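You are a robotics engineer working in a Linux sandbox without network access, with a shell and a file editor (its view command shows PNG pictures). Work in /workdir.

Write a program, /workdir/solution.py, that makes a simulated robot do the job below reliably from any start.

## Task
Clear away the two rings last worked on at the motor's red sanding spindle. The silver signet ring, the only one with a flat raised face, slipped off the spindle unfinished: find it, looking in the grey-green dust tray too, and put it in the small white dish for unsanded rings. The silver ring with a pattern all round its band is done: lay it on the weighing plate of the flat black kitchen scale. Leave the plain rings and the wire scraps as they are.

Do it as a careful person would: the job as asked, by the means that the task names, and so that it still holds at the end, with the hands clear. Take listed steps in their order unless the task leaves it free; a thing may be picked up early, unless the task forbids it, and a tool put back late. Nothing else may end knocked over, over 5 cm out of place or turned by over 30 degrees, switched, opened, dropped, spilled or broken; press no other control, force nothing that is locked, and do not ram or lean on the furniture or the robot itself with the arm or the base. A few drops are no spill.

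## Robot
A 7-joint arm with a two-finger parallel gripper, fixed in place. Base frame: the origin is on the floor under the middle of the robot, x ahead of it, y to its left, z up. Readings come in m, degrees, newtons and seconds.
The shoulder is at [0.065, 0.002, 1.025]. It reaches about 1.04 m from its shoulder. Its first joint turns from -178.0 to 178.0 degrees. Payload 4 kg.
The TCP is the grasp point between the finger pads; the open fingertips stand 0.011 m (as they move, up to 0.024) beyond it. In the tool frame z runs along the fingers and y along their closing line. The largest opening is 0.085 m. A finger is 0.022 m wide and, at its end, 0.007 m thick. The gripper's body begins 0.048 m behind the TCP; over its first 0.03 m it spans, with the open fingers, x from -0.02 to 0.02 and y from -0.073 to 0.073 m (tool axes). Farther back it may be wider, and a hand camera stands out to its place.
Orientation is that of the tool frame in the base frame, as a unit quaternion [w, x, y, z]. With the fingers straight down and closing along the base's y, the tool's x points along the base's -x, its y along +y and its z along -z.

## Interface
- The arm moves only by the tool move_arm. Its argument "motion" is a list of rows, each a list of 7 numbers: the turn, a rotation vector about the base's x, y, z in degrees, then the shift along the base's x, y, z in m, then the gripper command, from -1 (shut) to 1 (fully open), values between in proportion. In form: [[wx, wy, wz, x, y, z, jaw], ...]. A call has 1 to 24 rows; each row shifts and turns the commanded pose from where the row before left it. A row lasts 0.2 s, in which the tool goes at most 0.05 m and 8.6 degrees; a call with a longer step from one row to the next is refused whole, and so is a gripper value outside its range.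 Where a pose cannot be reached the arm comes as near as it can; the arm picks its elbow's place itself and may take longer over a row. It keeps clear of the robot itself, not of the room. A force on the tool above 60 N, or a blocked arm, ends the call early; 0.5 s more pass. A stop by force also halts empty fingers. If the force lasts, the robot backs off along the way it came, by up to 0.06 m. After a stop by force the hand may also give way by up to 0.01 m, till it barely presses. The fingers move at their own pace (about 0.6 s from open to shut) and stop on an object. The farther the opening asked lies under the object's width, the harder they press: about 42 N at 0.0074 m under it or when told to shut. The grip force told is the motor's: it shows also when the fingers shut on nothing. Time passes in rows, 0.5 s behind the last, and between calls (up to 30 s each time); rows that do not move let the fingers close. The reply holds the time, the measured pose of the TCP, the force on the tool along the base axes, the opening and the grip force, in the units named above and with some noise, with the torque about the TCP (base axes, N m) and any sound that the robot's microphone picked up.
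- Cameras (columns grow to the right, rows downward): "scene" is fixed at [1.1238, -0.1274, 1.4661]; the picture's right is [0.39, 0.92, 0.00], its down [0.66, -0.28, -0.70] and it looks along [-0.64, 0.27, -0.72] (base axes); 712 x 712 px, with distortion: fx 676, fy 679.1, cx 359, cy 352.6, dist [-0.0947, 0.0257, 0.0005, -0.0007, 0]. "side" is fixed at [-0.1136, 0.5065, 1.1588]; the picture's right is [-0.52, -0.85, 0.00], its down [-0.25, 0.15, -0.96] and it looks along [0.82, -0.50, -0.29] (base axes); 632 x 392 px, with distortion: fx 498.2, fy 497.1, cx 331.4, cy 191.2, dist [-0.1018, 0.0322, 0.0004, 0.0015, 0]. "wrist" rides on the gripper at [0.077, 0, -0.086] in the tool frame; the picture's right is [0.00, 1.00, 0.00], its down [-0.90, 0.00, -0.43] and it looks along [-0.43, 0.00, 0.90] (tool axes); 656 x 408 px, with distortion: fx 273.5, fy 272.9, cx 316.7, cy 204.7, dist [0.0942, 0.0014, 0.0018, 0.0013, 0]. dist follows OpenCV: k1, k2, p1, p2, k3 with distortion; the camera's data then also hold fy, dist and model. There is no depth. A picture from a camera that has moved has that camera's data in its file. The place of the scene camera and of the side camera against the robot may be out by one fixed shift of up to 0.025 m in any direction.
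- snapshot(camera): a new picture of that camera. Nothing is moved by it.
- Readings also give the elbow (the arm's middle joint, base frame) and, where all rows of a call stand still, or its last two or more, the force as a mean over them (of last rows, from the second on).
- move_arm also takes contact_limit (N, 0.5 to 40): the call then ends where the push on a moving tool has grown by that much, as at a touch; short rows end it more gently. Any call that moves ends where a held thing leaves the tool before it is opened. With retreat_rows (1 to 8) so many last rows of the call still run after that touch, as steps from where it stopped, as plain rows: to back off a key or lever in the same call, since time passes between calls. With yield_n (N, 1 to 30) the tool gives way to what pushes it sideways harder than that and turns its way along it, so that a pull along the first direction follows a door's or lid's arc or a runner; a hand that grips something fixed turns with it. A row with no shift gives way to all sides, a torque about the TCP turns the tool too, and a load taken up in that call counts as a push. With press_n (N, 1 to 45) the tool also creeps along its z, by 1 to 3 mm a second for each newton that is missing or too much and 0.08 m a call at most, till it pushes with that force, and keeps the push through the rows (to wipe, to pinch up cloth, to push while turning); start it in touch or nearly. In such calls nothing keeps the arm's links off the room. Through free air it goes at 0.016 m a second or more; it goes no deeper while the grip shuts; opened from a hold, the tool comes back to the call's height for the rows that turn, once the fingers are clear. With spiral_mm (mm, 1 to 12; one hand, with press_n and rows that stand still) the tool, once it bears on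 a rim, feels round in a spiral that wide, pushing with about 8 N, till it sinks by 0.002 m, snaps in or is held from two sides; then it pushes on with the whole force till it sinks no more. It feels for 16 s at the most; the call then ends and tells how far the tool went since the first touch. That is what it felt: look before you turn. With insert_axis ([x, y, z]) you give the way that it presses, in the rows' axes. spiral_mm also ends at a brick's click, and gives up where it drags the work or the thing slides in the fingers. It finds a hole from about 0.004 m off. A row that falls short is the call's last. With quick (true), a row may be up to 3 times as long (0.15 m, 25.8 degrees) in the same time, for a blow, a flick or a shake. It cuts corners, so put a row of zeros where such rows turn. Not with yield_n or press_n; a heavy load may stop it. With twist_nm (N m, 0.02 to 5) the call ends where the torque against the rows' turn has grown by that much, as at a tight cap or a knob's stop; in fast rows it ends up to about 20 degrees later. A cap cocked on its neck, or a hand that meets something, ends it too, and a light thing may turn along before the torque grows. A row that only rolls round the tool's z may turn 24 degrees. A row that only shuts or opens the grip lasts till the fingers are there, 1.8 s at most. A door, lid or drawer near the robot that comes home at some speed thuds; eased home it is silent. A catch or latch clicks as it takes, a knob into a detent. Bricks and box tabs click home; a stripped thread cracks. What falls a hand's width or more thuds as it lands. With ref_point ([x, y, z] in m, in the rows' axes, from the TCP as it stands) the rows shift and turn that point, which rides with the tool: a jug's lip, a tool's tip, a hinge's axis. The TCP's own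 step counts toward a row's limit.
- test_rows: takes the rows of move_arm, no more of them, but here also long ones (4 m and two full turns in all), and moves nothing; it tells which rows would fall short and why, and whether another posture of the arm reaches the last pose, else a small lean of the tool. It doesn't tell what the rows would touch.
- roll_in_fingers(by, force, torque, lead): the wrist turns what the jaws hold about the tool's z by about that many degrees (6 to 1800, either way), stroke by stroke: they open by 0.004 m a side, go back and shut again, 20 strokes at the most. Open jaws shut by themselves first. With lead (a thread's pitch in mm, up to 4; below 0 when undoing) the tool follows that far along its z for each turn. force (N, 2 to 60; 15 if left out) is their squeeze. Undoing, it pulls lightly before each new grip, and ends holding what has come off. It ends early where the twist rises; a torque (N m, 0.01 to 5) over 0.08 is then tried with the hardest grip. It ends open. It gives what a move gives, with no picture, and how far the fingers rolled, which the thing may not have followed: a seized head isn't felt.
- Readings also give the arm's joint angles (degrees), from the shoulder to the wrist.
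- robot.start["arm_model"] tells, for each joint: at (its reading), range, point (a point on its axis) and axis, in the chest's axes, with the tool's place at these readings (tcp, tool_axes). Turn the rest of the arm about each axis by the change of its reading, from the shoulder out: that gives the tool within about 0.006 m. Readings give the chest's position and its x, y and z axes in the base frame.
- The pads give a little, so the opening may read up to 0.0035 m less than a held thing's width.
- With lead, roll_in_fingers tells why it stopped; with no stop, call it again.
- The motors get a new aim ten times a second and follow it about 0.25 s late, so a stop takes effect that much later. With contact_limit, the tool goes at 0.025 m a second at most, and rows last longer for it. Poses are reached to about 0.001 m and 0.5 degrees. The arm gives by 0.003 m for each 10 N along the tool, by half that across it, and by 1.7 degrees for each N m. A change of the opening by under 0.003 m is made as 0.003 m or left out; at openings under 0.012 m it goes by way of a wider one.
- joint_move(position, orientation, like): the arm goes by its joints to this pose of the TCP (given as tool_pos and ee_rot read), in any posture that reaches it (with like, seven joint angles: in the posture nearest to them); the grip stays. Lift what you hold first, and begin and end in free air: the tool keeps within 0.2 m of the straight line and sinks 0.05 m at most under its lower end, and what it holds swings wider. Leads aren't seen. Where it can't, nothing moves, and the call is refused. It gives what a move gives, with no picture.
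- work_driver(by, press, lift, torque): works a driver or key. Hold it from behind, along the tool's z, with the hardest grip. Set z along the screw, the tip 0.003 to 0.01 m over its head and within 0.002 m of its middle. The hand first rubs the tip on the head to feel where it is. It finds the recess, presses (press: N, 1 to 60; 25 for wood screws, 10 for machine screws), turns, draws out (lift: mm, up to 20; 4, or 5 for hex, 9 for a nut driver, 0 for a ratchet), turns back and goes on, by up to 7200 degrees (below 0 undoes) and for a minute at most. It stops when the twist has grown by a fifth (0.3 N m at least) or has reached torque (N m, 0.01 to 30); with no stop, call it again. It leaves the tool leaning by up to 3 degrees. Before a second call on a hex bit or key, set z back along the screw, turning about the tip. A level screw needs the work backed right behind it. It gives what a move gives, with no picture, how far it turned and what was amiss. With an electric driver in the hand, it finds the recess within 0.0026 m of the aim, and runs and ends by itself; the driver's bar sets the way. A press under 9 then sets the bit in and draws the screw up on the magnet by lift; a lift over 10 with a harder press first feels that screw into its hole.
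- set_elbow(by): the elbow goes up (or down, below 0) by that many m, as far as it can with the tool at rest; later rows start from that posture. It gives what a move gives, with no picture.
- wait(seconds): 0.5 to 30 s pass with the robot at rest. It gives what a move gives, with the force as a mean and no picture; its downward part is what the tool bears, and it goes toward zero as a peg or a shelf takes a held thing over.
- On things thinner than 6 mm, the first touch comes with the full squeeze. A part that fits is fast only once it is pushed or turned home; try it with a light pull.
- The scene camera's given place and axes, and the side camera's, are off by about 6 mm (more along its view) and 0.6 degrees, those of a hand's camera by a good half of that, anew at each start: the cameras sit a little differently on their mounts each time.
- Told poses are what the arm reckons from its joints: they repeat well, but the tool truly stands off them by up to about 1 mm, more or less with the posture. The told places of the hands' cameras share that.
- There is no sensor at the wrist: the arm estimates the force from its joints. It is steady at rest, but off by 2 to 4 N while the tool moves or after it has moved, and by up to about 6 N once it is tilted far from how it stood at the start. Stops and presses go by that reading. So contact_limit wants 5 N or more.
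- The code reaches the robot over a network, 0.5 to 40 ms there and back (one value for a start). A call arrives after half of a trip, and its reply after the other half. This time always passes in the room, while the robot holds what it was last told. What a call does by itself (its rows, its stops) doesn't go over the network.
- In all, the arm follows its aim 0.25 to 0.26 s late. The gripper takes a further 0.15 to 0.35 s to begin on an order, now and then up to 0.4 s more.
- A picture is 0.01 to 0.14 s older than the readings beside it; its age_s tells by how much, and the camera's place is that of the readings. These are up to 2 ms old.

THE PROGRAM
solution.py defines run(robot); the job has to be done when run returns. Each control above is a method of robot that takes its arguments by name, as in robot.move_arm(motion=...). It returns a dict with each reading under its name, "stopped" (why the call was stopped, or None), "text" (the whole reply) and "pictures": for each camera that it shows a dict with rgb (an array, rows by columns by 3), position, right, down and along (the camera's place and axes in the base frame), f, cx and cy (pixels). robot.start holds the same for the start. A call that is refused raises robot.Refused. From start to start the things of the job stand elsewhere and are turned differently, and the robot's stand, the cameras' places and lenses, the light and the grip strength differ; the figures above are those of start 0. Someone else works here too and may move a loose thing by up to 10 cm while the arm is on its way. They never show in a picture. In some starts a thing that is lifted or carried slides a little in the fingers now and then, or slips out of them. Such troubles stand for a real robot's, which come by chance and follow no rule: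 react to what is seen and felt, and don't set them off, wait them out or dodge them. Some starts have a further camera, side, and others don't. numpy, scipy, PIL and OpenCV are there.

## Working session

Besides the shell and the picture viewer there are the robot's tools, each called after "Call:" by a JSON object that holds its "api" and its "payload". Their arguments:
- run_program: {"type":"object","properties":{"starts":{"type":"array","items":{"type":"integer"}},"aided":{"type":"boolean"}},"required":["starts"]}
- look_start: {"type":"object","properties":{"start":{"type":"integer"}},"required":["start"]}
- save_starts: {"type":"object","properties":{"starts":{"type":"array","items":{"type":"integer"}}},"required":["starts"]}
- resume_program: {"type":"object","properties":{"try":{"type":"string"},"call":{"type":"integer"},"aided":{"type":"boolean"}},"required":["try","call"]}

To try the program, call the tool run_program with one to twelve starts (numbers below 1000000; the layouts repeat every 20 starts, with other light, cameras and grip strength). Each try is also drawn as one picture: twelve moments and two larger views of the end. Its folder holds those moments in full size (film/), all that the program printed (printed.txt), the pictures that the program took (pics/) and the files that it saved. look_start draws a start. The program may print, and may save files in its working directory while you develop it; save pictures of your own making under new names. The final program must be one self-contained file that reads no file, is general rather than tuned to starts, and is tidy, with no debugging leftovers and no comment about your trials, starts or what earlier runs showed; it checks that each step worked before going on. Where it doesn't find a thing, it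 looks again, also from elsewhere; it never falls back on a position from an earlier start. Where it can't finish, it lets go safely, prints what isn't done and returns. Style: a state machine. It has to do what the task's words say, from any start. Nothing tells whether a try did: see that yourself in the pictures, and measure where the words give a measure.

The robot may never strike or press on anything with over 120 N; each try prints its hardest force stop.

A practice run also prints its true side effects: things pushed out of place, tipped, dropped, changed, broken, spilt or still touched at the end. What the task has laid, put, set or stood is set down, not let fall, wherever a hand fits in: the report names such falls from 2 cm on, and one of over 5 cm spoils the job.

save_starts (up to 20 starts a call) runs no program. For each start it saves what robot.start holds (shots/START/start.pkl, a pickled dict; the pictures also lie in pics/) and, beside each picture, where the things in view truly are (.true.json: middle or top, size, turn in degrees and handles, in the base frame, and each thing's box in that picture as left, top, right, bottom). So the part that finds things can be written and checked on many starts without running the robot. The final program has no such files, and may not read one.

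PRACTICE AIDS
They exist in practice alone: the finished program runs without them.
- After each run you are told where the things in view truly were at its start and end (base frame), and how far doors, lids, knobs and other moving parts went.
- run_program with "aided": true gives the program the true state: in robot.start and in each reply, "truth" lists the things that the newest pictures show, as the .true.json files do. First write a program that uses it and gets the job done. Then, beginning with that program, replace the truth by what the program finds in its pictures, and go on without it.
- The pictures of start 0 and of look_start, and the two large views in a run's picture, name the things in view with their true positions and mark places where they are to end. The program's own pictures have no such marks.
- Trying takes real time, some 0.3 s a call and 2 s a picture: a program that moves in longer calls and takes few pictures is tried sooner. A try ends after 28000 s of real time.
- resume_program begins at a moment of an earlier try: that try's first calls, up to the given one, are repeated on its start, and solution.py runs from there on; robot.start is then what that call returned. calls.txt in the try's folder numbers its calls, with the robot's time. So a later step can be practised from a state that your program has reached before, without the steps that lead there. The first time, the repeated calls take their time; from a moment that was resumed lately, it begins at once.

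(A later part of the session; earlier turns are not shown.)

```bash
cd /workdir && cat src/a_head.py src/b_cam.py
```

```text
"""Puts the signet ring in the white dish, then lays the patterned ring on the kitchen scale.

Everything is found with the hand's camera. Lengths are in metres and angles in degrees.
"""
import itertools
from contextlib import suppress
from dataclasses import dataclass, field, replace
from enum import Enum, auto
from functools import cached_property
from typing import Callable

import cv2
import numpy as np
from scipy import ndimage, optimize
from scipy.spatial.transform import Rotation

UP = np.array([0.0, 0.0, 1.0])
FINGERS_DOWN = np.diag([1.0, -1.0, -1.0])
FULLY_OPEN = 0.085


# ---------------------------------------------------------------- geometry

def norm(vectors):
    return np.linalg.norm(vectors, axis=-1)


def unit(vector):
    return vector / norm(vector)


def turn(rotation_vector):
    return Rotation.from_rotvec(rotation_vector, degrees=True).as_matrix()


def heading(angle):
    return np.array([np.cos(np.radians(angle)), np.sin(np.radians(angle)), 0.0])


def bearing(vector):
    return np.degrees(np.arctan2(vector[1], vector[0]))


def wrap(angle):
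    return (angle + 180) % 360 - 180


def tilt_of(axis):
    return np.degrees(np.arccos(min(1.0, abs(axis[2]))))


def apart(first, second):
    """The distance between two points as seen from above."""
    return norm((first - second)[..., :2])


def spokes(axis, count):
    """Unit vectors spread evenly round an axis."""
    first = unit(np.cross(axis, np.eye(3)[np.argmin(np.abs(axis))]))
    angles = np.linspace(0, 2 * np.pi, count, endpoint=False)[:, None]
    return np.cos(angles) * first + np.sin(angles) * np.cross(axis, first)


def balls(centres, radius):
    centres = np.reshape(centres, (-1, 3))
    return np.c_[centres, np.broadcast_to(radius, len(centres))]


def level_grid(centre, half, step, height):
    """Points of a level square; the first index runs along x, the second along y."""
    offsets = np.arange(-round(half / step), round(half / step) + 1) * step
    x, y = np.meshgrid(centre[0] + offsets, centre[1] + offsets, indexing="ij")
    return np.dstack([x, y, np.full_like(x, height)])


def polish(score, size, step):
    """Climbs from the zero vector to the nearest top of a score; gives the vector and its score."""
    simplex = np.vstack([np.zeros(size), step * np.eye(size)])
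    found = optimize.minimize(lambda x: -score(x), simplex[0], method="Nelder-Mead",
                              options={"initial_simplex": simplex, "xatol": step / 12, "fatol": 1e-3})
    return found.x, -found.fun


@dataclass(frozen=True, eq=False)
class Pose:
    """A pose of the TCP: yaw is the side on which the camera stands, lean a level rotation vector."""
    at: np.ndarray
    yaw: float
    lean: np.ndarray = field(default_factory=lambda: np.zeros(3))

    @classmethod
    def pitched(cls, at, yaw, pitch):
        """A pitch above 0 points the fingers toward the camera's side."""
        return cls(np.array(at, float), yaw, pitch * heading(yaw - 90))

    @cached_property
    def axes(self):
        return turn(self.lean) @ turn(self.yaw * UP) @ FINGERS_DOWN

    def shifted(self, by):
        return replace(self, at=self.at + by)

    def backed(self, by):
        return self.shifted(-by * self.axes[:, 2])

    def toward(self, other, share):
        return Pose(self.at + share * (other.at - self.at), self.yaw + share * (other.yaw - self.yaw),
                    self.lean + share * (other.lean - self.lean))

    def steps_to(self, other, shift, angle):
        swing = np.hypot(other.yaw - self.yaw, norm(other.lean - self.lean))
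        count = int(max(1, np.ceil(norm(other.at - self.at) / shift), np.ceil(swing / angle)))
        return [self.toward(other, (i + 1) / count) for i in range(count)]


# ---------------------------------------------------------------- the hand's shape

def fingertip(opening):
    """How far the fingertips stand beyond the TCP."""
    return np.interp(opening, [0.023, 0.042, 0.059, FULLY_OPEN], [0.0243, 0.0226, 0.0195, 0.011])


def finger_blocks(opening):
    """One finger as blocks in the tool frame: x from, x to, y from, y to, foremost z."""
    tip, gap = fingertip(opening), opening / 2
    return np.array([[-0.011, 0.011, gap, gap + 0.0075, tip],
                     [-0.0075, 0.0075, gap, gap + 0.0145, tip - 0.006],
                     [-0.014, 0.014, gap, gap + 0.024, tip - 0.04],
                     [-0.014, 0.014, gap, gap + 0.034, tip - 0.046],
                     [-0.02, 0.02, 0, min(gap + 0.043, 0.075), tip - 0.06]])


BODY_BLOCKS = np.array([[-0.02, 0.02, 0, 0.073, -0.055],
                        [-0.056, 0.04, 0, 0.04, -0.086],
                        [0.03, 0.103, 0, 0.018, -0.083],
                        [-0.056, 0.082, 0, 0.055, -0.138]])


def hand_blocks(opening, holding):
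    held = [[-0.016, 0.016, 0, opening / 2, fingertip(opening) + 0.005]] * holding
    return np.array([*finger_blocks(opening), *BODY_BLOCKS, *held])


def clearance(pose, opening, obstacles, holding=False):
    """The gap between some balls and the hand, with all the room that it sweeps when drawn straight back."""
    x0, x1, y0, y1, front = hand_blocks(opening, holding).T
    x, y, z = ((obstacles[:, :3] - pose.at) @ pose.axes).T[:, :, None]
    gaps = np.maximum(x0 - x, x - x1), np.maximum(y0 - np.abs(y), np.abs(y) - y1), z - front
    distances = np.sqrt(sum(np.maximum(gap, 0) ** 2 for gap in gaps)).min(axis=1)
    return np.min(distances - obstacles[:, 3], initial=1.0)


def underside(pose, opening, holding=False):
    """The height of the hand's lowest corner."""
    x0, x1, _, y1, front = hand_blocks(opening, holding).T
    x_up, y_up, z_up = pose.axes[2]
    return pose.at[2] + np.min(np.minimum(x0 * x_up, x1 * x_up) - y1 * abs(y_up) + front * z_up)


def sight_gap(start, end, obstacles):
    """The gap between some balls and a line of sight."""
    line, offsets = end - start, obstacles[:, :3] - start
    nearest = np.clip(offsets @ line / (line @ line), 0, 1)[:, None] * line
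    return np.min(norm(offsets - nearest) - obstacles[:, 3], initial=1.0)


# ---------------------------------------------------------------- the hand's camera

class View:
    """One picture of the hand's camera and where it was taken."""

    def __init__(self, picture, tcp, tool_axes, opening, mount):
        self.rgb = np.ascontiguousarray(picture["rgb"], dtype=np.uint8)
        self.grey = cv2.cvtColor(self.rgb, cv2.COLOR_RGB2GRAY)
        self.log_grey = np.log(self.grey.astype(np.float32) + 12)
        self.smooth = cv2.GaussianBlur(self.log_grey, (0, 0), 0.7)
        self.focal = np.array([picture["f"], picture.get("fy", picture["f"])])
        self.middle = np.array([picture["cx"], picture["cy"]])
        self.distortion = np.array(picture.get("dist", np.zeros(5)), float)
        self.tcp, self.tool_axes, self.opening = np.array(tcp), tool_axes, opening
        self.told_place = self.tcp + tool_axes @ mount
        self.told_axes = np.column_stack([picture["right"], picture["down"], picture["along"]])
        self.place = self.axes = self.unhidden = None

    def correct(self, error):
        """Applies the mount's error (a shift and a turn, in the camera's axes) and masks the fingers."""
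        self.place = self.told_place + self.told_axes @ error[:3]
        self.axes = self.told_axes @ Rotation.from_rotvec(error[3:6]).as_matrix()
        self.unhidden = np.zeros(self.grey.shape, np.float32)
        self.unhidden[5:-3, 3:-3] = 1
        for x0, x1, y0, y1, z in finger_blocks(self.opening) + 0.003 * np.array([-1, 1, -1, 1, 1]):
            for side in (-1, 1):
                corners = np.array(list(itertools.product((x0, x1), (side * y0, side * y1), (z, -0.065))))
                pixels = self.project(self.tcp + corners @ self.tool_axes.T)
                cv2.fillConvexPoly(self.unhidden, cv2.convexHull(pixels.astype(np.int32)), 0)

    def project(self, points):
        x, y, depth = np.moveaxis((points - self.place) @ self.axes, -1, 0)
        x, y = (np.clip(value / np.maximum(depth, 1e-3), -3, 3) for value in (x, y))
        k1, k2, p1, p2, k3 = self.distortion
        r2 = x * x + y * y
        radial = np.maximum(1 + r2 * (k1 + r2 * (k2 + r2 * k3)), 0.6)
        bent = np.stack([x * radial + 2 * p1 * x * y + p2 * (r2 + 2 * x * x),
                         y * radial + 2 * p2 * x * y + p1 * (r2 + 2 * y * y)], axis=-1)
        return (bent * self.focal + self.middle).astype(np.float32)

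    def pixels_per_metre(self, point):
        return self.focal[0] / max(0.08, (point - self.place) @ self.axes[:, 2])

    def rays(self, pixels):
        """Directions through some pixels, in the camera's axes."""
        bent = ((pixels - self.middle) / self.focal).reshape(-1, 1, 2)
        return np.c_[cv2.undistortPoints(bent, np.eye(3), self.distortion)[:, 0], np.ones(len(bent))]

    def read(self, image, pixels):
        """The image's values at some pixels, and which of them are not hidden."""
        shape = pixels.shape[:-1]
        pixels = pixels.reshape(-1, shape[-1], 2).astype(np.float32)
        values = cv2.remap(image, pixels, None, cv2.INTER_LINEAR)
        seen = cv2.remap(self.unhidden, pixels, None, cv2.INTER_NEAREST)
        return values.reshape(shape + image.shape[2:]), seen.reshape(shape)

    def sample(self, image, points):
        """The same for some points of the room."""
        return self.read(image, self.project(points))

    def landmarks(self, level):
        """Rays and descriptors of the marks on a level plane."""
        height = self.place[2] - level
        grid = level_grid(self.place - self.axes[:, 2] * height / self.axes[2, 2], height, height / 300, level)
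        image, seen = self.sample(self.grey, grid)
        marks, descriptors = cv2.SIFT_create(700, contrastThreshold=0.02).detectAndCompute(image, seen.astype(np.uint8))
        if len(marks) < 2:
            return np.zeros((0, 3)), None
        points = grid[0, 0] + np.array([(mark.pt[1], mark.pt[0], 0) for mark in marks]) * height / 300
        return self.rays(self.project(points)), descriptors


def edge_directions(image, faint):
    """Each pixel's slope as a doubled angle from the first index toward the second; faint slopes count for less."""
    slope = (cv2.Sobel(image, -1, 0, 1) + 1j * cv2.Sobel(image, -1, 1, 0)) / 8
    edge = slope ** 2 / (np.abs(slope) ** 2 + faint ** 2)
    return np.dstack([edge.real, edge.imag]).astype(np.float32)


def merged(views, images, points, least):
    """The mean of what the views show at some points; fewer than the least number of views count for less."""
    samples = [view.sample(image, points) for view, image in zip(views, images)]
    count = sum(seen for _, seen in samples)
    return sum(values * seen for values, seen in samples) / np.sqrt(np.maximum(count, 1) * np.maximum(count, least))


def merged_layers(views, images, grid, rises, least):
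    """The same for a stack of level grids, in whole per cent."""
    return np.array([np.round(100 * merged(views, images, grid + rise * UP, least)).astype(np.int16) for rise in rises])


def on_level(places, directions, level):
    return places + directions * ((level - places[:, 2]) / directions[:, 2])[:, None]


class Camera:
    """Takes pictures, and learns from them how the camera truly sits on the hand."""

    def __init__(self, arm):
        self.arm = arm
        first = arm.robot.start["pictures"]["wrist"]
        self.mount = arm.tool_axes.T @ (np.array(first["position"]) - arm.reading["tool_pos"])
        self.error = np.zeros(6)
        self.views = []

    def shoot(self):
        picture = self.arm.robot.snapshot(camera="wrist")["pictures"]["wrist"]
        view = View(picture, self.arm.reading["tool_pos"], self.arm.tool_axes, self.arm.width, self.mount)
        view.correct(self.error)
        return view

    def calibrate(self, views, level):
        """Fits the mount and the bench's level so that the marks in these and earlier views agree; gives the level."""
        self.views += views
        marks = [view.landmarks(level) for view in self.views]
        indices, rays = [], []
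        for i, j in itertools.combinations([k for k, mark in enumerate(marks) if len(mark[0])], 2):
            for best, second in cv2.BFMatcher().knnMatch(marks[i][1], marks[j][1], k=2):
                if best.distance < 0.7 * second.distance:
                    indices.append((i, j))
                    rays.append((marks[i][0][best.queryIdx], marks[j][0][best.trainIdx]))
        if len(rays) < 60:
            raise Trouble("the pictures have too little in common")
        rays = np.array(rays)
        places = np.array([view.told_place for view in self.views])[indices]
        axes = np.array([view.told_axes for view in self.views])[indices]

        def misfit(fit, chosen=slice(None)):
            turned = rays[chosen] @ Rotation.from_rotvec(fit[3:6]).as_matrix().T
            directions = np.einsum("nkij,nkj->nki", axes[chosen], turned)
            origins = places[chosen] + axes[chosen] @ fit[:3]
            first, second = (on_level(origins[:, k], directions[:, k], fit[6]) for k in (0, 1))
            return 1000 * (first - second)[:, :2]

        level = max(level + np.arange(-0.2, 0.2, 0.005), key=lambda z: np.sum(norm(misfit(np.r_[self.error, z])) < 12))
        fit = np.r_[self.error, level]
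        for gate, softness in ((25, 3.0), (5, 0.5)):
            chosen = norm(misfit(fit)) < gate
            if chosen.sum() < 40:
                raise Trouble("the pictures show no bench")
            fit = optimize.least_squares(lambda x: misfit(x, chosen).ravel(), fit, loss="cauchy",
                                         f_scale=softness, x_scale=0.001).x
        self.error = fit[:6]
        for view in self.views:
            view.correct(self.error)
        return fit[6]
```

```bash
cd /workdir && cat src/c_things.py src/d_rings.py
```

```text
# ---------------------------------------------------------------- dish, scale, tray and spindle

def ramp(value, zero, one):
    return np.clip((value - zero) / (one - zero), 0, 1)


def white_of(views):
    """The colour that white things take in these pictures."""
    pixels = np.vstack([view.rgb[view.unhidden > 0][::7] for view in views]).astype(np.float32)
    low, high = np.percentile(pixels.sum(axis=1), [75, 95])
    return pixels[(pixels.sum(axis=1) >= low) & (pixels.sum(axis=1) <= high)].mean(axis=0)


def tones(view, white):
    """Lightness, and red and blue against green, of each pixel."""
    colour = (cv2.GaussianBlur(view.rgb.astype(np.float32), (0, 0), 1.0) + 2) / white
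    return colour.mean(axis=-1), np.log(colour[..., 0] / colour[..., 1]), np.log(colour[..., 2] / colour[..., 1])


def whiteness(light, red, blue):
    return ramp(light, 0.5, 0.8) * ramp(np.hypot(red, blue), 0.3, 0.15)


def blackness(light, red, blue):
    return ramp(light, 0.6, 0.35) * ramp(np.abs(red - blue), 0.3, 0.12)


def greenness(light, red, blue):
    return ramp(light, 0.15, 0.3) * ramp(-red - blue, 0.02, 0.09) * ramp(-red, -0.03, 0.02)


def blueness(light, red, blue):
    return ramp(blue - red, 0.2, 0.5)


def redness(light, red, blue):
    return ramp(red + blue, 0.1, 0.25) * ramp(red, 0.1, 0.25) * ramp(light, 0.15, 0.25)


def darkredness(light, red, blue):
    return ramp(light, 0.5, 0.35) * ramp(red + blue, 0.15, 0.35)


@dataclass(frozen=True)
class Kind:
    """A thing with a rounded oblong outline, and a floor that lies the wall's breadth inside of it."""
    name: str
    length: float
    width: float
    top: float
    floor: float
    wall: float
    colour: Callable
    coloured_insets: tuple
    least_score: float
    bed: tuple = (0.0, 0.0, 0.0)  # where a ring's middle may lie: shift along, half length, half width
    rounding: float = 0.015


WHITE_DISH = Kind("white dish", 0.125, 0.100, 0.018, 0.003, 0.008, whiteness, (0.004, 0.012, 0.025), 0.6,
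                  bed=(0, 0.05, 0.038))
BLUE_DISH = Kind("blue dish", 0.125, 0.100, 0.018, 0.003, 0.008, blueness, (0.004, 0.012, 0.025), 0.5)
SCALE = Kind("kitchen scale", 0.22, 0.17, 0.0172, 0.0172, 0.0, blackness, (0.006, 0.04, 0.06), 0.4,
             bed=(0.018, 0.055, 0.052))
TRAY = Kind("dust tray", 0.207, 0.163, 0.044, 0.003, 0.018, greenness, (0.004, 0.009), 0.33)
MOP = Kind("polishing mop", 0.061, 0.061, 0.016, 0.016, 0.0, darkredness, (0.004, 0.012), 0.45, rounding=0.03)
KINDS = (WHITE_DISH, BLUE_DISH, SCALE, TRAY, MOP)


@dataclass
class Box:
    """Where a thing of some kind stands; its middle lies at the bench's level."""
    kind: Kind
    middle: np.ndarray
    yaw: float
    score: float = 0.0

    def to_base(self, points):
        return self.middle + np.asarray(points) @ turn(self.yaw * UP).T

    def to_own(self, point):
        return (point - self.middle) @ turn(self.yaw * UP)

    @property
    def bed_middle(self):
        return self.to_base([self.kind.bed[0], 0, self.kind.floor])

    def covers(self, points):
        straight = np.array([self.kind.length, self.kind.width]) / 2 - self.kind.rounding
        return norm(np.maximum(np.abs(self.to_own(points)[..., :2]) - straight, 0)) < self.kind.rounding

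    def beds(self, point):
        return np.all(np.abs(self.to_own(point)[:2] - (self.kind.bed[0], 0)) < self.kind.bed[1:])

    def outline(self, inset, height=0.0):
        """Points along the outline drawn in by the inset, and the direction of its normal at each."""
        rounding = max(self.kind.rounding - inset, 0.002)
        half = np.array([self.kind.length, self.kind.width, 0]) / 2 - (inset + rounding)
        corners = half * np.array([[1, 1, 0], [-1, 1, 0], [-1, -1, 0], [1, -1, 0]])
        centres, angles = [], []
        for k in range(4):
            side = np.linspace(corners[k - 1], corners[k], int(norm(corners[k] - corners[k - 1]) / 0.004) + 2)
            bend = np.linspace(0, 90, max(5, round(rounding / 0.003)))[1:-1]
            centres += [*side, *[corners[k]] * len(bend)]
            angles += [90 * k + angle for angle in [0] * len(side) + list(bend)]
        angles = np.radians(angles)
        normals = np.c_[np.cos(angles), np.sin(angles), np.zeros(len(angles))]
        return self.to_base(centres + rounding * normals + height * UP), angles + np.radians(self.yaw)

    def stencils(self):
        """For the two edge maps and the colour map: the points that count, and their weights."""
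        rim, normals = self.outline(0.001)
        inside = np.vstack([self.outline(inset)[0] for inset in self.kind.coloured_insets])
        return [(rim, np.cos(2 * normals)), (rim, np.sin(2 * normals)), (inside, np.ones(len(inside)))]

    def obstacles(self):
        depth = self.kind.top - self.kind.floor
        walls = [self.outline(0.002 + share * self.kind.wall, self.kind.top - 0.002 - share * depth)[0]
                 for share in np.linspace(0, 1, 1 + round(depth / 0.007))]
        return balls(np.vstack(walls), 0.003)


MAP_STEP = 0.002


def level_maps(views, white, kind, grid):
    """Two maps of edge direction (as a doubled angle), one of the kind's colour, and one of what was seen."""
    sums = np.zeros((4, *grid.shape[:2]), np.float32)
    for view in views:
        blur = max(0.5, 0.0008 * view.focal[0] / (view.place[2] - grid[0, 0, 2]))
        image, seen = view.sample(cv2.GaussianBlur(view.log_grey, (0, 0), blur), grid)
        edges = np.moveaxis(edge_directions(image, 0.03), -1, 0)
        colour = view.sample(kind.colour(*tones(view, white)).astype(np.float32), grid)[0]
        sums += cv2.erode(seen, np.ones((3, 3))) * np.array([*edges, colour, np.ones_like(colour)])
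    return sums / np.maximum(sums[3], 1)


def fit_box(views, white, guess, least_seen=0.7):
    """Moves a box to where its outline and colour fit best; the score is for the part that is in sight."""
    grid = level_grid(guess.middle, 0.7 * guess.kind.length, MAP_STEP, guess.middle[2] + guess.kind.top)
    maps = level_maps(views, white, guess.kind, grid)

    def nudged(by):
        return replace(guess, middle=guess.middle + 0.001 * np.array([by[0], by[1], 0]), yaw=guess.yaw + by[2])

    def score(by):
        means = []
        for image, (points, weights) in zip(maps, nudged(by).stencils()):
            values, seen = (ndimage.map_coordinates(layer, (points - grid[0, 0])[:, :2].T / MAP_STEP, order=1)
                            for layer in (image, maps[3]))
            means.append(np.mean(weights * values) / max(seen.mean(), least_seen))
        return (means[0] + means[1]) * means[2]

    by, top = polish(score, 3, 1.5)
    return replace(nudged(by), score=top)


def find_box(views, white, kind, centre, half):
    """The best fit of a kind within a square of the bench; its yaw points away from the scale's display."""
    grid = level_grid(centre, half + kind.length / 2, MAP_STEP, centre[2] + kind.top)
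    maps = level_maps(views, white, kind, grid)
    size = int(0.7 * kind.length / MAP_STEP)
    best = Box(kind, centre, 0.0)
    for yaw in range(0, 180, 4):
        responses = []
        for image, (points, weights) in zip(maps, Box(kind, np.zeros(3), yaw).stencils()):
            kernel = np.zeros((2 * size + 1, 2 * size + 1), np.float32)
            np.add.at(kernel, tuple(np.round(points[:, :2].T / MAP_STEP).astype(int) + size), weights / len(weights))
            responses.append(cv2.filter2D(image, -1, kernel, borderType=cv2.BORDER_CONSTANT))
        scores = (responses[0] + responses[1]) * responses[2]
        if scores.max() > best.score:
            best = Box(kind, grid.reshape(-1, 3)[scores.argmax()] - kind.top * UP, yaw, scores.max())
    box = fit_box(views, white, best)
    if kind is SCALE:
        greens = [greenness(*tones(view, white)).astype(np.float32) for view in views]
        near, far = (merged(views, greens, box.to_base(level_grid((end, 0), 0.014, MAP_STEP, kind.top)), 1).mean()
                     for end in (-0.088, 0.088))
        box.yaw += 180 * (far > near)
    return box


@dataclass
class Spindle:
    """The sanding spindle: its tip, and its level axis from there toward the motor."""
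    tip: np.ndarray
    axis: np.ndarray
    score: float = 0.0

    def obstacles(self):
        """The spindle, the motor's drum, and the boxes on the drum's top and sides."""
        runs = np.arange(0, 0.17, 0.005)
        parts = [balls(self.tip + runs[:, None] * self.axis, 0.006 + 0.085 * runs)]
        side = np.cross(self.axis, UP)
        for run in np.arange(0.195, 0.5, 0.033):
            middle = self.tip + run * self.axis
            parts.append(balls(middle + 0.05 * spokes(self.axis, 8), 0.037))
            if run > 0.22:
                parts.append(balls(middle + np.array([0.1 * UP, 0.075 * side, -0.075 * side]), 0.04))
        return np.vstack(parts)


def fit_spindle(views, white, guess):
    """Fits the cone's flanks and tip to where the red ends in each view."""
    reds = [ramp(tones(view, white)[1], 0.04, 0.28).astype(np.float32) for view in views]
    runs = np.linspace(0.003, 0.12, 24)[:, None]
    radii = 0.002 + 0.095 * runs

    def nudged(by):
        axis = heading(bearing(guess.axis) + by[3])
        return Spindle(guess.tip + 0.08 * (guess.axis - axis) + 0.001 * by[:3], axis)

    def score(by):
        spindle = nudged(by)
        core = spindle.tip + runs * spindle.axis
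        end = spindle.tip + 0.1 * runs * spindle.axis
        total = count = 0
        for view, red in zip(views, reds):
            across = unit(np.cross(spindle.axis, core[12] - view.place))
            inner = [core + 0.6 * radii * across, core - 0.6 * radii * across, end]
            outer = [core + (radii + 0.003) * across, core - (radii + 0.003) * across, 2 * spindle.tip - end]
            values, seen = view.sample(red, np.array([inner, outer]))
            total += np.mean((values[0] - values[1]) * seen.min(axis=0))
            count += seen.min(axis=0).mean()
        return total / max(count, 2.5)

    for step in (8.0, 3.0):
        by, top = polish(score, 4, step)
        guess = replace(nudged(by), score=top)
    return guess


def find_spindle(views, white, centre, half):
    """The best cone among the red things that hang over a square of the bench."""
    reds = [redness(*tones(view, white)).astype(np.float32) for view in views]
    grid = level_grid(centre, half, 0.004, centre[2] + 0.04)
    red = merged_layers(views, reds, grid, 0.004 * np.arange(25), 3) > 70
    labels, _ = ndimage.label(ndimage.binary_dilation(red))
    sizes = np.bincount(labels[red], minlength=1)
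    fits = [Spindle(centre, heading(0))]
    for label in [k for k in np.argsort(-sizes)[:3] if sizes[k] >= 30]:
        points = grid[0, 0] + 0.004 * np.argwhere(red & (labels == label))[:, [1, 2, 0]]
        middle = points.mean(axis=0)
        axis = heading(bearing(np.linalg.svd((points - middle)[:, :2], full_matrices=False)[2][0]))
        fits += [fit_spindle(views, white, Spindle(middle - 0.095 * way, way)) for way in (axis, -axis)]
    return max(fits, key=lambda fit: fit.score)


# ---------------------------------------------------------------- rings

USUAL_BAND = 0.012
LARGE_RADIUS = 0.0117

# The outline of a ring on edge, round its near end and over its far end: angle from the line of sight, depth in bands.
OUTLINE = np.array([*((angle, 0.5) for angle in range(-90, 271, 18)), (-90, 0),
                    *((angle, -0.5) for angle in range(-90, 91, 18)), (90, 0), (90, 0.5)])


@dataclass(eq=False)
class Ring:
    """A ring, given by the bright circle of one edge; the axis points out of the band at that end."""
    rim: np.ndarray
    axis: np.ndarray
    radius: float
    band: float = USUAL_BAND
    lies_flat: bool = False
    on_edge: bool = False
    pattern: float = 0.0
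    score: float = 0.0

    @property
    def bore(self):
        """The direction of the band's wall; a signet's edge slopes against it."""
        return UP if self.lies_flat else self.axis

    @property
    def middle(self):
        return self.rim - self.band / 2 * self.bore

    def foot(self, bore):
        """How far the ring reaches down from its middle when its wall has this direction."""
        return self.band / 2 * abs(bore[2]) + self.radius * norm(bore[:2])

    def overlaps(self, other):
        both_free = all(ring.lies_flat or ring.on_edge for ring in (self, other))
        return norm(self.middle - other.middle) < (0.018 if both_free else 0.0105)

    def other_end(self):
        return replace(self, rim=self.rim - self.band * self.axis, axis=-self.axis)

    def circle(self, count=48):
        return self.rim + self.radius * spokes(self.axis, count)

    def obstacles(self):
        return balls([self.circle(24) - depth * self.bore for depth in (0.001, self.band / 2, self.band)], 0.0015)


def bright_edges(view, target, lines_only=False):
    """Bright lines as broad as a ring's edge near the target, and the bright side of each step from dark to light."""
    scale = view.pixels_per_metre(target)
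    fine, coarse = (cv2.GaussianBlur(view.log_grey, (0, 0), max(least, size * scale))
                    for least, size in ((0.7, 0.0005), (1.7, 0.0014)))
    if lines_only:
        steps = cv2.medianBlur(view.grey, 2 * max(3, round(0.003 * scale)) + 1)
        coarse = np.maximum(coarse, np.log(steps.astype(np.float32) + 12) - 0.02)
    return np.tanh((fine - coarse) / 0.08)


def ring_axes(tilts):
    """Directions about 13 degrees apart, at these tilts from upright."""
    return [np.cos(tilt) * UP + np.sin(tilt) * spoke for tilt in np.radians(tilts)
            for spoke in spokes(UP, max(1, round(25 * np.sin(tilt))))]


def fit_ring(views, images, guess):
    """Moves a circle to where it lies best on the bright lines of all views."""
    sideways = spokes(guess.axis, 4)[:2]

    def nudged(by):
        return replace(guess, rim=guess.rim + 0.001 * by[:3], axis=unit(guess.axis + by[3:5] @ sideways / 11),
                       radius=np.clip(guess.radius + 0.001 * by[5], 0.009, 0.0123))

    ring = nudged(polish(lambda by: merged(views, images, nudged(by).circle(), len(views)).mean(), 6, 0.6)[0])
    return replace(ring, score=ring_score(views, ring), pattern=wall_pattern(views, ring))


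def rim_strength(view, ring):
    """How clearly a view shows the ring's edge, bright round a darker hole."""
    pixels = view.project(ring.circle())
    outward = (np.roll(pixels, -1, axis=0) - np.roll(pixels, 1, axis=0))[:, ::-1] * [1, -1]
    outward *= np.sign(np.sum(outward * (pixels - pixels.mean(axis=0)))) / (norm(outward)[:, None] + 1e-9)
    outward *= max(2.0, 0.0019 * view.pixels_per_metre(ring.rim))
    values, seen = view.read(view.smooth, np.array([pixels - outward, pixels, pixels + outward]))
    seen = seen.all(axis=0)
    if seen.mean() < 0.6:
        return 0.0
    inside, rim, outside = values[:, seen]
    contrast = np.minimum(rim - inside, rim - outside + 0.3 * (rim - inside))
    return np.tanh(contrast / 0.1).mean() * ramp(unit(view.place - ring.rim) @ ring.axis, 0.15, 0.45)


def ring_score(views, ring):
    """The mean strength in the clearer views; a steep ring shows each end to some of them only."""
    strengths = [max(rim_strength(view, ring), rim_strength(view, ring.other_end())) for view in views]
    return np.mean(np.sort(strengths)[-max(2, len(views) - 1):])


def wall_pattern(views, ring):
    """How much light and dark alternate round the outside of the band."""
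    contrasts = []
    for view in views:
        sight = unit(view.place - ring.rim)
        facing = sight - (sight @ ring.axis) * ring.axis
        if norm(facing) < 0.35:
            continue
        angles = np.radians(np.linspace(-50, 50, 41))[:, None]
        outward = np.cos(angles) * unit(facing) + np.sin(angles) * np.cross(ring.axis, unit(facing))
        depths = np.linspace(0.0025, 0.0065, 5)[:, None, None]
        wall, seen = view.sample(view.log_grey, ring.rim + (ring.radius + 0.0006) * outward - depths * ring.axis)
        if seen.all():
            contrasts.append(np.abs(wall - ndimage.gaussian_filter1d(wall, 3, axis=1, mode="nearest")).mean())
    return np.median(contrasts) if contrasts else 0.0


def circle_guesses(grid, evidence, tilts, layers, most):
    """Slides circles of these tilts through some millimetre layers over a grid; gives the best places."""
    edge = 12
    size = len(grid) - 2 * edge
    shapes = list(itertools.product(ring_axes(tilts), (0.0099, 0.0112)))
    best, found = np.zeros((size, size), np.int16), np.zeros((size, size, 2), int)
    for index, (axis, radius) in enumerate(shapes):
        offsets = np.round(1000 * radius * spokes(axis, 32)).astype(int)
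        low, high = max(layers[0], offsets[:, 2].max() + 1), layers[1]
        sums = np.zeros((high - low, size, size), np.int16)
        for x, y, z in offsets + [edge, edge, 0]:
            sums += evidence[low + z:high + z, x:x + size, y:y + size]
        better = sums.max(axis=0) > best
        best[better] = sums[:, better].max(axis=0)
        found[better] = np.c_[np.full(better.sum(), index), low + sums[:, better].argmax(axis=0)]
    peaks = np.argwhere((best == ndimage.maximum_filter(best, 9)) & (best > 32 * 15))
    return [Ring(grid[x + edge, y + edge] + 0.001 * found[x, y, 1] * UP, *shapes[found[x, y, 0]])
            for x, y in sorted(peaks, key=lambda peak: -best[tuple(peak)])[:most]]


def outline_match(views, images, middles, yaw, band):
    """How well rings on edge at these places fit the views' edges; edges that all run one way count for less."""
    axis, angles, total = heading(yaw), np.radians(OUTLINE[:, :1]), 0
    for view, image in zip(views, images):
        sight = (view.place - middles)[:, None]
        side = np.cross(axis, sight) / norm(np.cross(axis, sight))[..., None]
        outward = np.cos(angles) * np.cross(side, axis) + np.sin(angles) * side
        along = band * OUTLINE[:, 1:] * np.sign(sight @ axis)[..., None] * axis
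        pixels = view.project(middles[:, None] + LARGE_RADIUS * outward + along)
        steps = np.diff(pixels, axis=1) @ [1j, 1]
        values, seen = view.read(image, (pixels[:, 1:] + pixels[:, :-1]) / 2)
        edges = values @ [1, 1j] * seen * np.abs(steps) / (np.abs(steps).sum(axis=1, keepdims=True) + 1e-6)
        total -= np.sum(edges * np.exp(-2j * np.angle(steps)), axis=1).real + 0.5 * np.abs(edges.sum(axis=1))
    return total / len(views)


def fit_ring_on_edge(views, images, middle, yaw):
    def match(by):
        band = USUAL_BAND + 0.001 * np.clip(by[3], -2.5, 2.5)
        return outline_match(views, images, middle + 0.001 * np.array([[by[0], by[1], 0]]), yaw + 5 * by[2], band)[0]

    by, top = polish(match, 4, 0.8)
    axis = heading(yaw + 5 * by[2])
    ring = Ring(middle + 0.001 * np.r_[by[:2], 0] + USUAL_BAND / 2 * axis, axis, LARGE_RADIUS - 0.0005, on_edge=True)
    return replace(ring, score=1.6 * top, pattern=wall_pattern(views, ring))


def rings_on_edge(views, centre, half, floor_at):
    """A ring that stands on edge has no bright circle, so it is found by its outline."""
    def edges(view, spread):
        scale = view.pixels_per_metre(centre)
        image = cv2.GaussianBlur(view.log_grey, (0, 0), max(0.6, 0.0004 * scale))
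        return cv2.GaussianBlur(edge_directions(image, 0.015), (0, 0), spread * scale)

    coarse, fine = ([edges(view, spread) for view in views] for spread in (0.0007, 0.0004))
    grid, yaws = level_grid(centre, half, 0.002, 0.0), np.arange(0, 180, 15)
    grid[..., 2] = floor_at(grid) + LARGE_RADIUS
    matches = np.array([outline_match(views, coarse, grid.reshape(-1, 3), yaw, USUAL_BAND) for yaw in yaws])
    best, index = (layer.reshape(grid.shape[:2]) for layer in (matches.max(axis=0), matches.argmax(axis=0)))
    peaks = sorted(zip(*np.nonzero(best == ndimage.maximum_filter(best, 7))), key=lambda peak: -best[peak])[:5]
    rings = [fit_ring_on_edge(views, fine, grid[peak], yaws[index[peak]]) for peak in peaks]
    return [ring for ring in rings if ring.score > 0.46]


def find_rings(views, centre, half, floor_at, expected, also_on_edge):
    """The rings in a square of the bench; those that rest on the floor or are expected need less proof."""
    grid = level_grid(centre, half + 0.012, 0.001, centre[2] - 0.001)
    edges, lines = ([bright_edges(view, centre, lines_only) for view in views] for lines_only in (False, True))
    on_edges, on_lines = (merged_layers(views, images, grid, 0.001 * np.arange(49), len(views))
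                          for images in (edges, lines))
    guesses = (circle_guesses(grid, on_edges, (0, 13), (7, 20), 12)
               + circle_guesses(grid, on_lines, (0, 13), (7, 20), 10)
               + circle_guesses(grid, on_lines, (0, 13), (20, 36), 5)
               + circle_guesses(grid, on_lines, (26, 39, 52, 65, 78), (7, 34), 14))
    fits = [(fit_ring(views, edges, guess), 0.08 * (guess in expected)) for guess in [*guesses, *expected]
            if not guess.on_edge]
    if also_on_edge:
        fits += [(ring, 0) for ring in rings_on_edge(views, centre, half, floor_at)]
    rings = []
    for ring, allowance in sorted(fits, key=lambda fit: -fit[0].score):
        floor = floor_at(ring.rim)
        ring.lies_flat = tilt_of(ring.axis) < 22 and 0.006 < ring.rim[2] - floor < 0.0165
        ring.band = ring.rim[2] - floor if ring.lies_flat else USUAL_BAND
        needed = 0.35 if abs(ring.middle[2] - ring.foot(ring.bore) - floor) < 0.003 else 0.55
        if ring.score + allowance > needed and not any(map(ring.overlaps, rings)):
            rings.append(ring)
    return rings


def shift_of(view, ring):
    """How far a ring lies from its noted place in one view; None if it is not there."""
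    if ring.axis @ (view.place - ring.rim) < 0:
        ring = ring.other_end()
    image = bright_edges(view, ring.rim)
    by, top = polish(lambda x: merged([view], [image], ring.circle() + 0.001 * np.r_[x, 0], 1).mean(), 2, 0.8)
    shift = 0.001 * np.r_[by, 0]
    return shift if top + rim_strength(view, replace(ring, rim=ring.rim + shift)) > 0.65 else None


def outline_doubt(ring, close):
    """A ring on edge shows little of its size, and a faint outline may be no ring at all."""
    return max(2.0, (0.62 - ring.score) / (0.02 if close else 0.04))


def signet_doubt(ring, close):
    """How unlike the signet a ring is: that is large and smooth, and widens toward its face, so its edge slopes."""
    if ring.on_edge:
        return np.hypot(outline_doubt(ring, close), close * max(0, ring.pattern - 0.04) / 0.012)
    lacks_slope = 10.5 - tilt_of(ring.axis)
    doubts = [((0.01135 if close else 0.01115) - ring.radius) / 0.00013, close * (ring.pattern - 0.03) / 0.012]
    if ring.lies_flat:
        doubts += [abs(ring.band - 0.0115) / 0.0009, lacks_slope / 1.3]
    else:
        doubts += [2.0, (0.7 - ring.score) / 0.1, lacks_slope / 3]
    return norm(np.maximum(doubts, 0))


def patterned_doubt(ring, close):
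    """How unlike the patterned ring a ring is: that is large, evenly wide, and light and dark all round."""
    if ring.on_edge:
        return np.hypot(outline_doubt(ring, close), close * max(0, 0.11 - ring.pattern) / 0.015)
    doubts = [(0.0113 - ring.radius) / 0.00013, close * (0.075 - ring.pattern) / (0.025 if ring.lies_flat else 0.015)]
    if ring.lies_flat:
        doubts += [abs(ring.band - 0.0133) / 0.0008, (tilt_of(ring.axis) - 4) / 2]
    else:
        doubts += [2.0, (0.7 - ring.score) / 0.1]
    return norm(np.maximum(doubts, 0))
```

```bash
cd /workdir && cat src/e_arm.py src/f_plan.py
```

```text
# ---------------------------------------------------------------- the arm

class Trouble(Exception):
    """A step did not go as planned."""


class FellShort(Trouble):
    """The arm could not reach a pose."""


class Arm:
    """Moves the tool and keeps its last readings."""
    TCP_TO_WRIST = 0.31
    WRIST_REACH = (0.27, 0.715)
    YAW_RANGE = 140

    def __init__(self, robot):
        self.robot = robot
        self.reading = robot.start
        self.chest = np.array(robot.start["chest position"])
        self.opening = robot.start["grip_width"]
        self.pose = self.measured_pose()

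    @property
    def width(self):
        return self.reading["grip_width"]

    @property
    def tool_axes(self):
        return Rotation.from_quat(np.roll(self.reading["ee_rot"], -1)).as_matrix()

    def measured_pose(self):
        at, axes = np.array(self.reading["tool_pos"]), self.tool_axes
        lean = Rotation.align_vectors([axes[:, 2]], [-UP])[0].as_rotvec(degrees=True)
        yaw = bearing(turn(-lean) @ axes[:, 0])
        return Pose(at, bearing(at) + wrap(yaw - bearing(at)), lean)

    def reaches(self, pose):
        wrist = pose.backed(self.TCP_TO_WRIST).at - self.chest
        stretch = norm(wrist - 0.06 * heading(bearing(wrist)))
        return (self.WRIST_REACH[0] < stretch < self.WRIST_REACH[1]
                and abs(pose.yaw - bearing(pose.at)) <= self.YAW_RANGE)

    def swing_to(self, pose):
        """Goes by the joints into the working posture, with the elbow up."""
        quaternion = np.roll(Rotation.from_matrix(pose.axes).as_quat(), 1)
        self.reading = self.robot.joint_move(position=pose.at.tolist(), orientation=quaternion.tolist(),
                                             like=[float(bearing(pose.at)), 20, 0, 85, 0, 70, 0])
        self.pose = self.measured_pose()
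        if self.reading["stopped"]:
            raise Trouble(self.reading["stopped"])

    def try_move(self, waypoints, pace=0.045, **options):
        """Goes through the waypoints in straight lines; tells whether it got to the last one."""
        poses = [self.pose]
        for waypoint in waypoints:
            poses += poses[-1].steps_to(waypoint, pace, 8.0)
        poses.append(poses[-1])
        jaw = float(np.clip(2 * self.opening / FULLY_OPEN - 1, -1, 1))
        rows = [Rotation.from_matrix(b.axes @ a.axes.T).as_rotvec(degrees=True).tolist()
                + (b.at - a.at).tolist() + [jaw] for a, b in zip(poses, poses[1:])]
        for first in range(0, len(rows), 24):
            self.reading = self.robot.move_arm(motion=rows[first:first + 24], **options)
            self.pose = self.measured_pose()
            if (self.reading["stopped"] or any("out of reach" in key for key in self.reading)
                    or norm(poses[min(first + 24, len(rows))].at - self.pose.at) > 0.008):
                return False
        return True

    def move(self, waypoints, **options):
        if not self.try_move(waypoints, **options):
            raise Trouble(self.reading["stopped"]) if self.reading["stopped"] else FellShort("the arm fell short")

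    def grip(self, opening):
        self.opening = opening
        self.move([self.pose, self.pose])


# ---------------------------------------------------------------- the bench, and ways over it

@dataclass(frozen=True)
class Look:
    """A way to look at a square of the bench from several sides."""
    half: float
    height: float
    slant: float
    pitch: float
    sides: tuple


WIDE = Look(0.12, 0.25, 18, 0, (-120, -40, 40, 120))
ASLANT = Look(0.11, 0.21, 34, -5, (-135, -80, -25, 30, 85, 135))
CLOSE = Look(0.07, 0.15, 38, -10, (-100, -35, 30, 95))


class Bench:
    """What is known of the bench and the things on it."""

    def __init__(self, level):
        self.level = level
        self.white = self.spindle = None
        self.boxes = {}
        self.rings = []
        self.rings_may_stand = False

    def under(self, point):
        return np.array([point[0], point[1], self.level])

    def floor(self, points):
        floors = [box.kind.floor * box.covers(points) for box in self.boxes.values()]
        return self.level + np.max(floors, axis=0, initial=0)

    def obstacles(self, but=None):
        things = [self.spindle, *self.boxes.values(), *self.rings]
        return np.vstack([np.zeros((0, 4))] + [thing.obstacles() for thing in things if thing and thing is not but])

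    def note_boxes(self, views, kinds, centre, half):
        """Looks for these kinds of thing in a square; gives those that it found."""
        found = [box for box in (find_box(views, self.white, kind, self.under(centre), half) for kind in kinds)
                 if box.score > box.kind.least_score]
        for box in found:
            known = self.boxes.get(box.kind, box)
            if box.score >= 0.8 * known.score or apart(box.outline(0)[0][:, None], known.outline(0)[0]).min(1).max() > 0.01:
                self.boxes[box.kind] = box
        return [box.kind for box in found]

    def note_rings(self, views, centre, half):
        """Renews what is known of the rings in a square; gives them."""
        within = [ring for ring in self.rings if np.abs(ring.rim - centre)[:2].max() < half]
        found = find_rings(views, self.under(centre), half, self.floor, within, self.rings_may_stand)
        self.rings = found + [ring for ring in self.rings if ring not in within and not any(map(ring.overlaps, found))]
        return found


class Planner:
    """Chooses poses and paths that keep the hand off what is on the bench."""
    MARGIN = 0.012
    HEADROOM = 0.033

    def __init__(self, arm, camera, bench):
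        self.arm, self.camera, self.bench = arm, camera, bench
        self.failed = []

    def is_free(self, pose, opening, obstacles, holding):
        return (underside(pose, opening, holding) > self.bench.level + self.HEADROOM
                and clearance(pose, opening, obstacles, holding) > self.MARGIN)

    def way_out(self, pose, opening, holding):
        """The nearest pose in free air straight behind this one."""
        obstacles = self.bench.obstacles()
        line = [pose.backed(back) for back in np.arange(0.0, 0.25, 0.005)]
        return next((out for out in line if self.is_free(out, opening, obstacles, holding)), line[-1])

    def path(self, goal, openings, holding):
        """Waypoints to the goal: the lowest arch over all that stands under the straight line."""
        obstacles = self.bench.obstacles()
        line = [self.arm.pose] + self.arm.pose.steps_to(goal, 0.012, 6)
        for index, pose in enumerate(line):
            while not all(self.is_free(pose, opening, obstacles, holding) for opening in openings):
                pose = line[index] = pose.shifted(0.004 * UP)
        heights, corners = np.array([pose.at[2] for pose in line]), [0]
        while corners[-1] < len(line) - 1:
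            ahead = heights[corners[-1]:]
            slopes = (ahead[1:] - ahead[0]) / np.arange(1, len(ahead))
            corners.append(corners[-1] + 1 + np.flatnonzero(slopes > slopes.max() - 1e-6)[-1])
        return [line[index] for index in corners]

    def viewpoints(self, target, look, offset, opening):
        """For each side of a look, the nearest pose that is in reach, in free air and has the target in sight."""
        obstacles = self.bench.obstacles()
        tall = obstacles[obstacles[:, 2] > target[2] + 0.022]
        changes = sorted(itertools.product((0, -15, 15, -30, 30), (0, 0.02, 0.04, 0.07, 0.1), (0, 10, 20, 30)),
                         key=lambda change: abs(change[0]) / 15 + change[1] / 0.02 + change[2] / 10)
        poses = []
        for side in look.sides:
            usable = []
            for swerve, rise, lean in changes:
                yaw, outward = bearing(target) + side + offset + swerve, lean * heading(bearing(target) - 90)
                eye = turn(outward) @ (UP + np.tan(np.radians(look.slant)) * heading(yaw)) * (look.height + rise)
                pose = Pose(target + eye, yaw, look.pitch * heading(yaw - 90) + outward)
                pose = pose.shifted(-pose.axes @ self.camera.mount)
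                if self.arm.reaches(pose) and self.is_free(pose, opening, obstacles, False):
                    usable.append(pose)
                    if look is not CLOSE or sight_gap(target, target + eye, tall) > 0.008:
                        usable = [pose]
                        break
            poses += usable[:1]
        return sorted(poses, key=lambda pose: pose.yaw, reverse=bool(self.arm.pose.yaw > bearing(self.arm.pose.at)))

    def stances(self, point):
        """Yaws and pitches of the hand at a point, with the fingers closing along a level line."""
        for swerve, pitch in itertools.product(range(-135, 136, 5), range(-40, 41, 10)):
            yield Pose.pitched(point, bearing(point) + swerve, pitch)

    def penalty(self, pose):
        """The cost of a leaning or wound-up wrist, and of a pose like one that has failed."""
        repeats = sum(norm(pose.at - old.at) < 0.025 and abs(wrap(2 * (pose.yaw - old.yaw))) < 60
                      and norm(pose.lean - old.lean) < 35 for old in self.failed)
        return 0.05 * norm(pose.lean) + 0.005 * abs(pose.yaw - bearing(pose.at)) + 15 * repeats

    def best_of(self, options, obstacles, holding):
        """Of some (cost, pose, opening), the one that is cheapest once each millimetre of missing room is added."""
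        best, least = None, np.inf
        for cost, pose, opening in sorted(options, key=lambda option: option[0]):
            if cost >= least:
                break
            if self.arm.reaches(pose) and self.arm.reaches(pose.backed(0.06)):
                gap = 1000 * clearance(pose, opening, obstacles, holding)
                cost += max(0, 8 - gap) + 3 * max(0, 2.5 - gap)
                if gap > -1 and cost < least:
                    best, least = (pose, opening), cost
        if best is None:
            raise Trouble("there is no room for the hand")
        return best

    def grasp(self, ring):
        """A pose and an opening to take a ring across its diameter or, if it stands hemmed in, by its two ends."""
        obstacles = self.bench.obstacles(but=ring)
        floor = max(self.bench.floor(ring.middle), ring.middle[2] - ring.foot(ring.bore))
        wall = ring.middle + np.linspace(-0.5, 0.5, 21)[:, None] * ring.band * ring.bore
        options = []
        for stance in self.stances(ring.middle):
            across, closing, along = stance.axes.T
            by_ends = abs(closing @ ring.bore) > 0.99
            if abs(closing @ ring.bore) > 0.12 and not by_ends:
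                continue
            askew = np.degrees(np.arccos(min(1.0, abs(along @ ring.bore))))
            for slide in (0, -0.005, 0.005):
                pose = stance.shifted(slide * across - (fingertip(0) - 0.007) * along)
                pose = pose.backed(max(0, floor + 0.003 - underside(pose, 0)) / -along[2])
                x, _, z = ((wall - pose.at) @ stance.axes).T
                pinched = np.mean((np.abs(x) < 0.0095) & (z < fingertip(0)))
                cost = self.penalty(pose) + 300 * abs(slide) + 8 * max(0, 0.7 - pinched) + 0.3 * max(0, askew - 25)
                if pinched > 0.35:
                    options += [(cost + 4, pose, 0.026)] if by_ends else [(cost, pose, 0.036), (cost + 1.2, pose, 0.032)]
        return self.best_of(options, obstacles[apart(obstacles[:, :3], ring.middle) < 0.35], False)

    def landing(self, held, box):
        """The pose at which a held ring (given in the tool frame) comes down flat on a free spot of a box."""
        obstacles = self.bench.obstacles()
        obstacles = obstacles[apart(obstacles[:, :3], box.middle) < 0.35]
        spots = level_grid(box.bed_middle, 0.036, 0.006, self.bench.level + box.kind.floor).reshape(-1, 3)
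        room = np.minimum(apart(spots[:, None], obstacles[:, :3]).min(axis=1), 0.032)
        options = []
        for index in np.argsort(0.15 * apart(spots, box.bed_middle) - room)[:4]:
            for stance in self.stances(spots[index]):
                bore = stance.axes @ held.bore
                pose = stance.shifted(held.foot(bore) * UP - stance.axes @ held.middle)
                pose = pose.shifted(max(0, spots[index, 2] - underside(pose, 0)) * UP)
                cost = (self.penalty(pose) + 0.3 * tilt_of(bore) + 0.005 * abs(pose.yaw - self.arm.pose.yaw)
                        + 30 * apart(spots[index], box.bed_middle))
                options.append((cost, pose, 0.034))
        return self.best_of(options, obstacles, True)[0]
```

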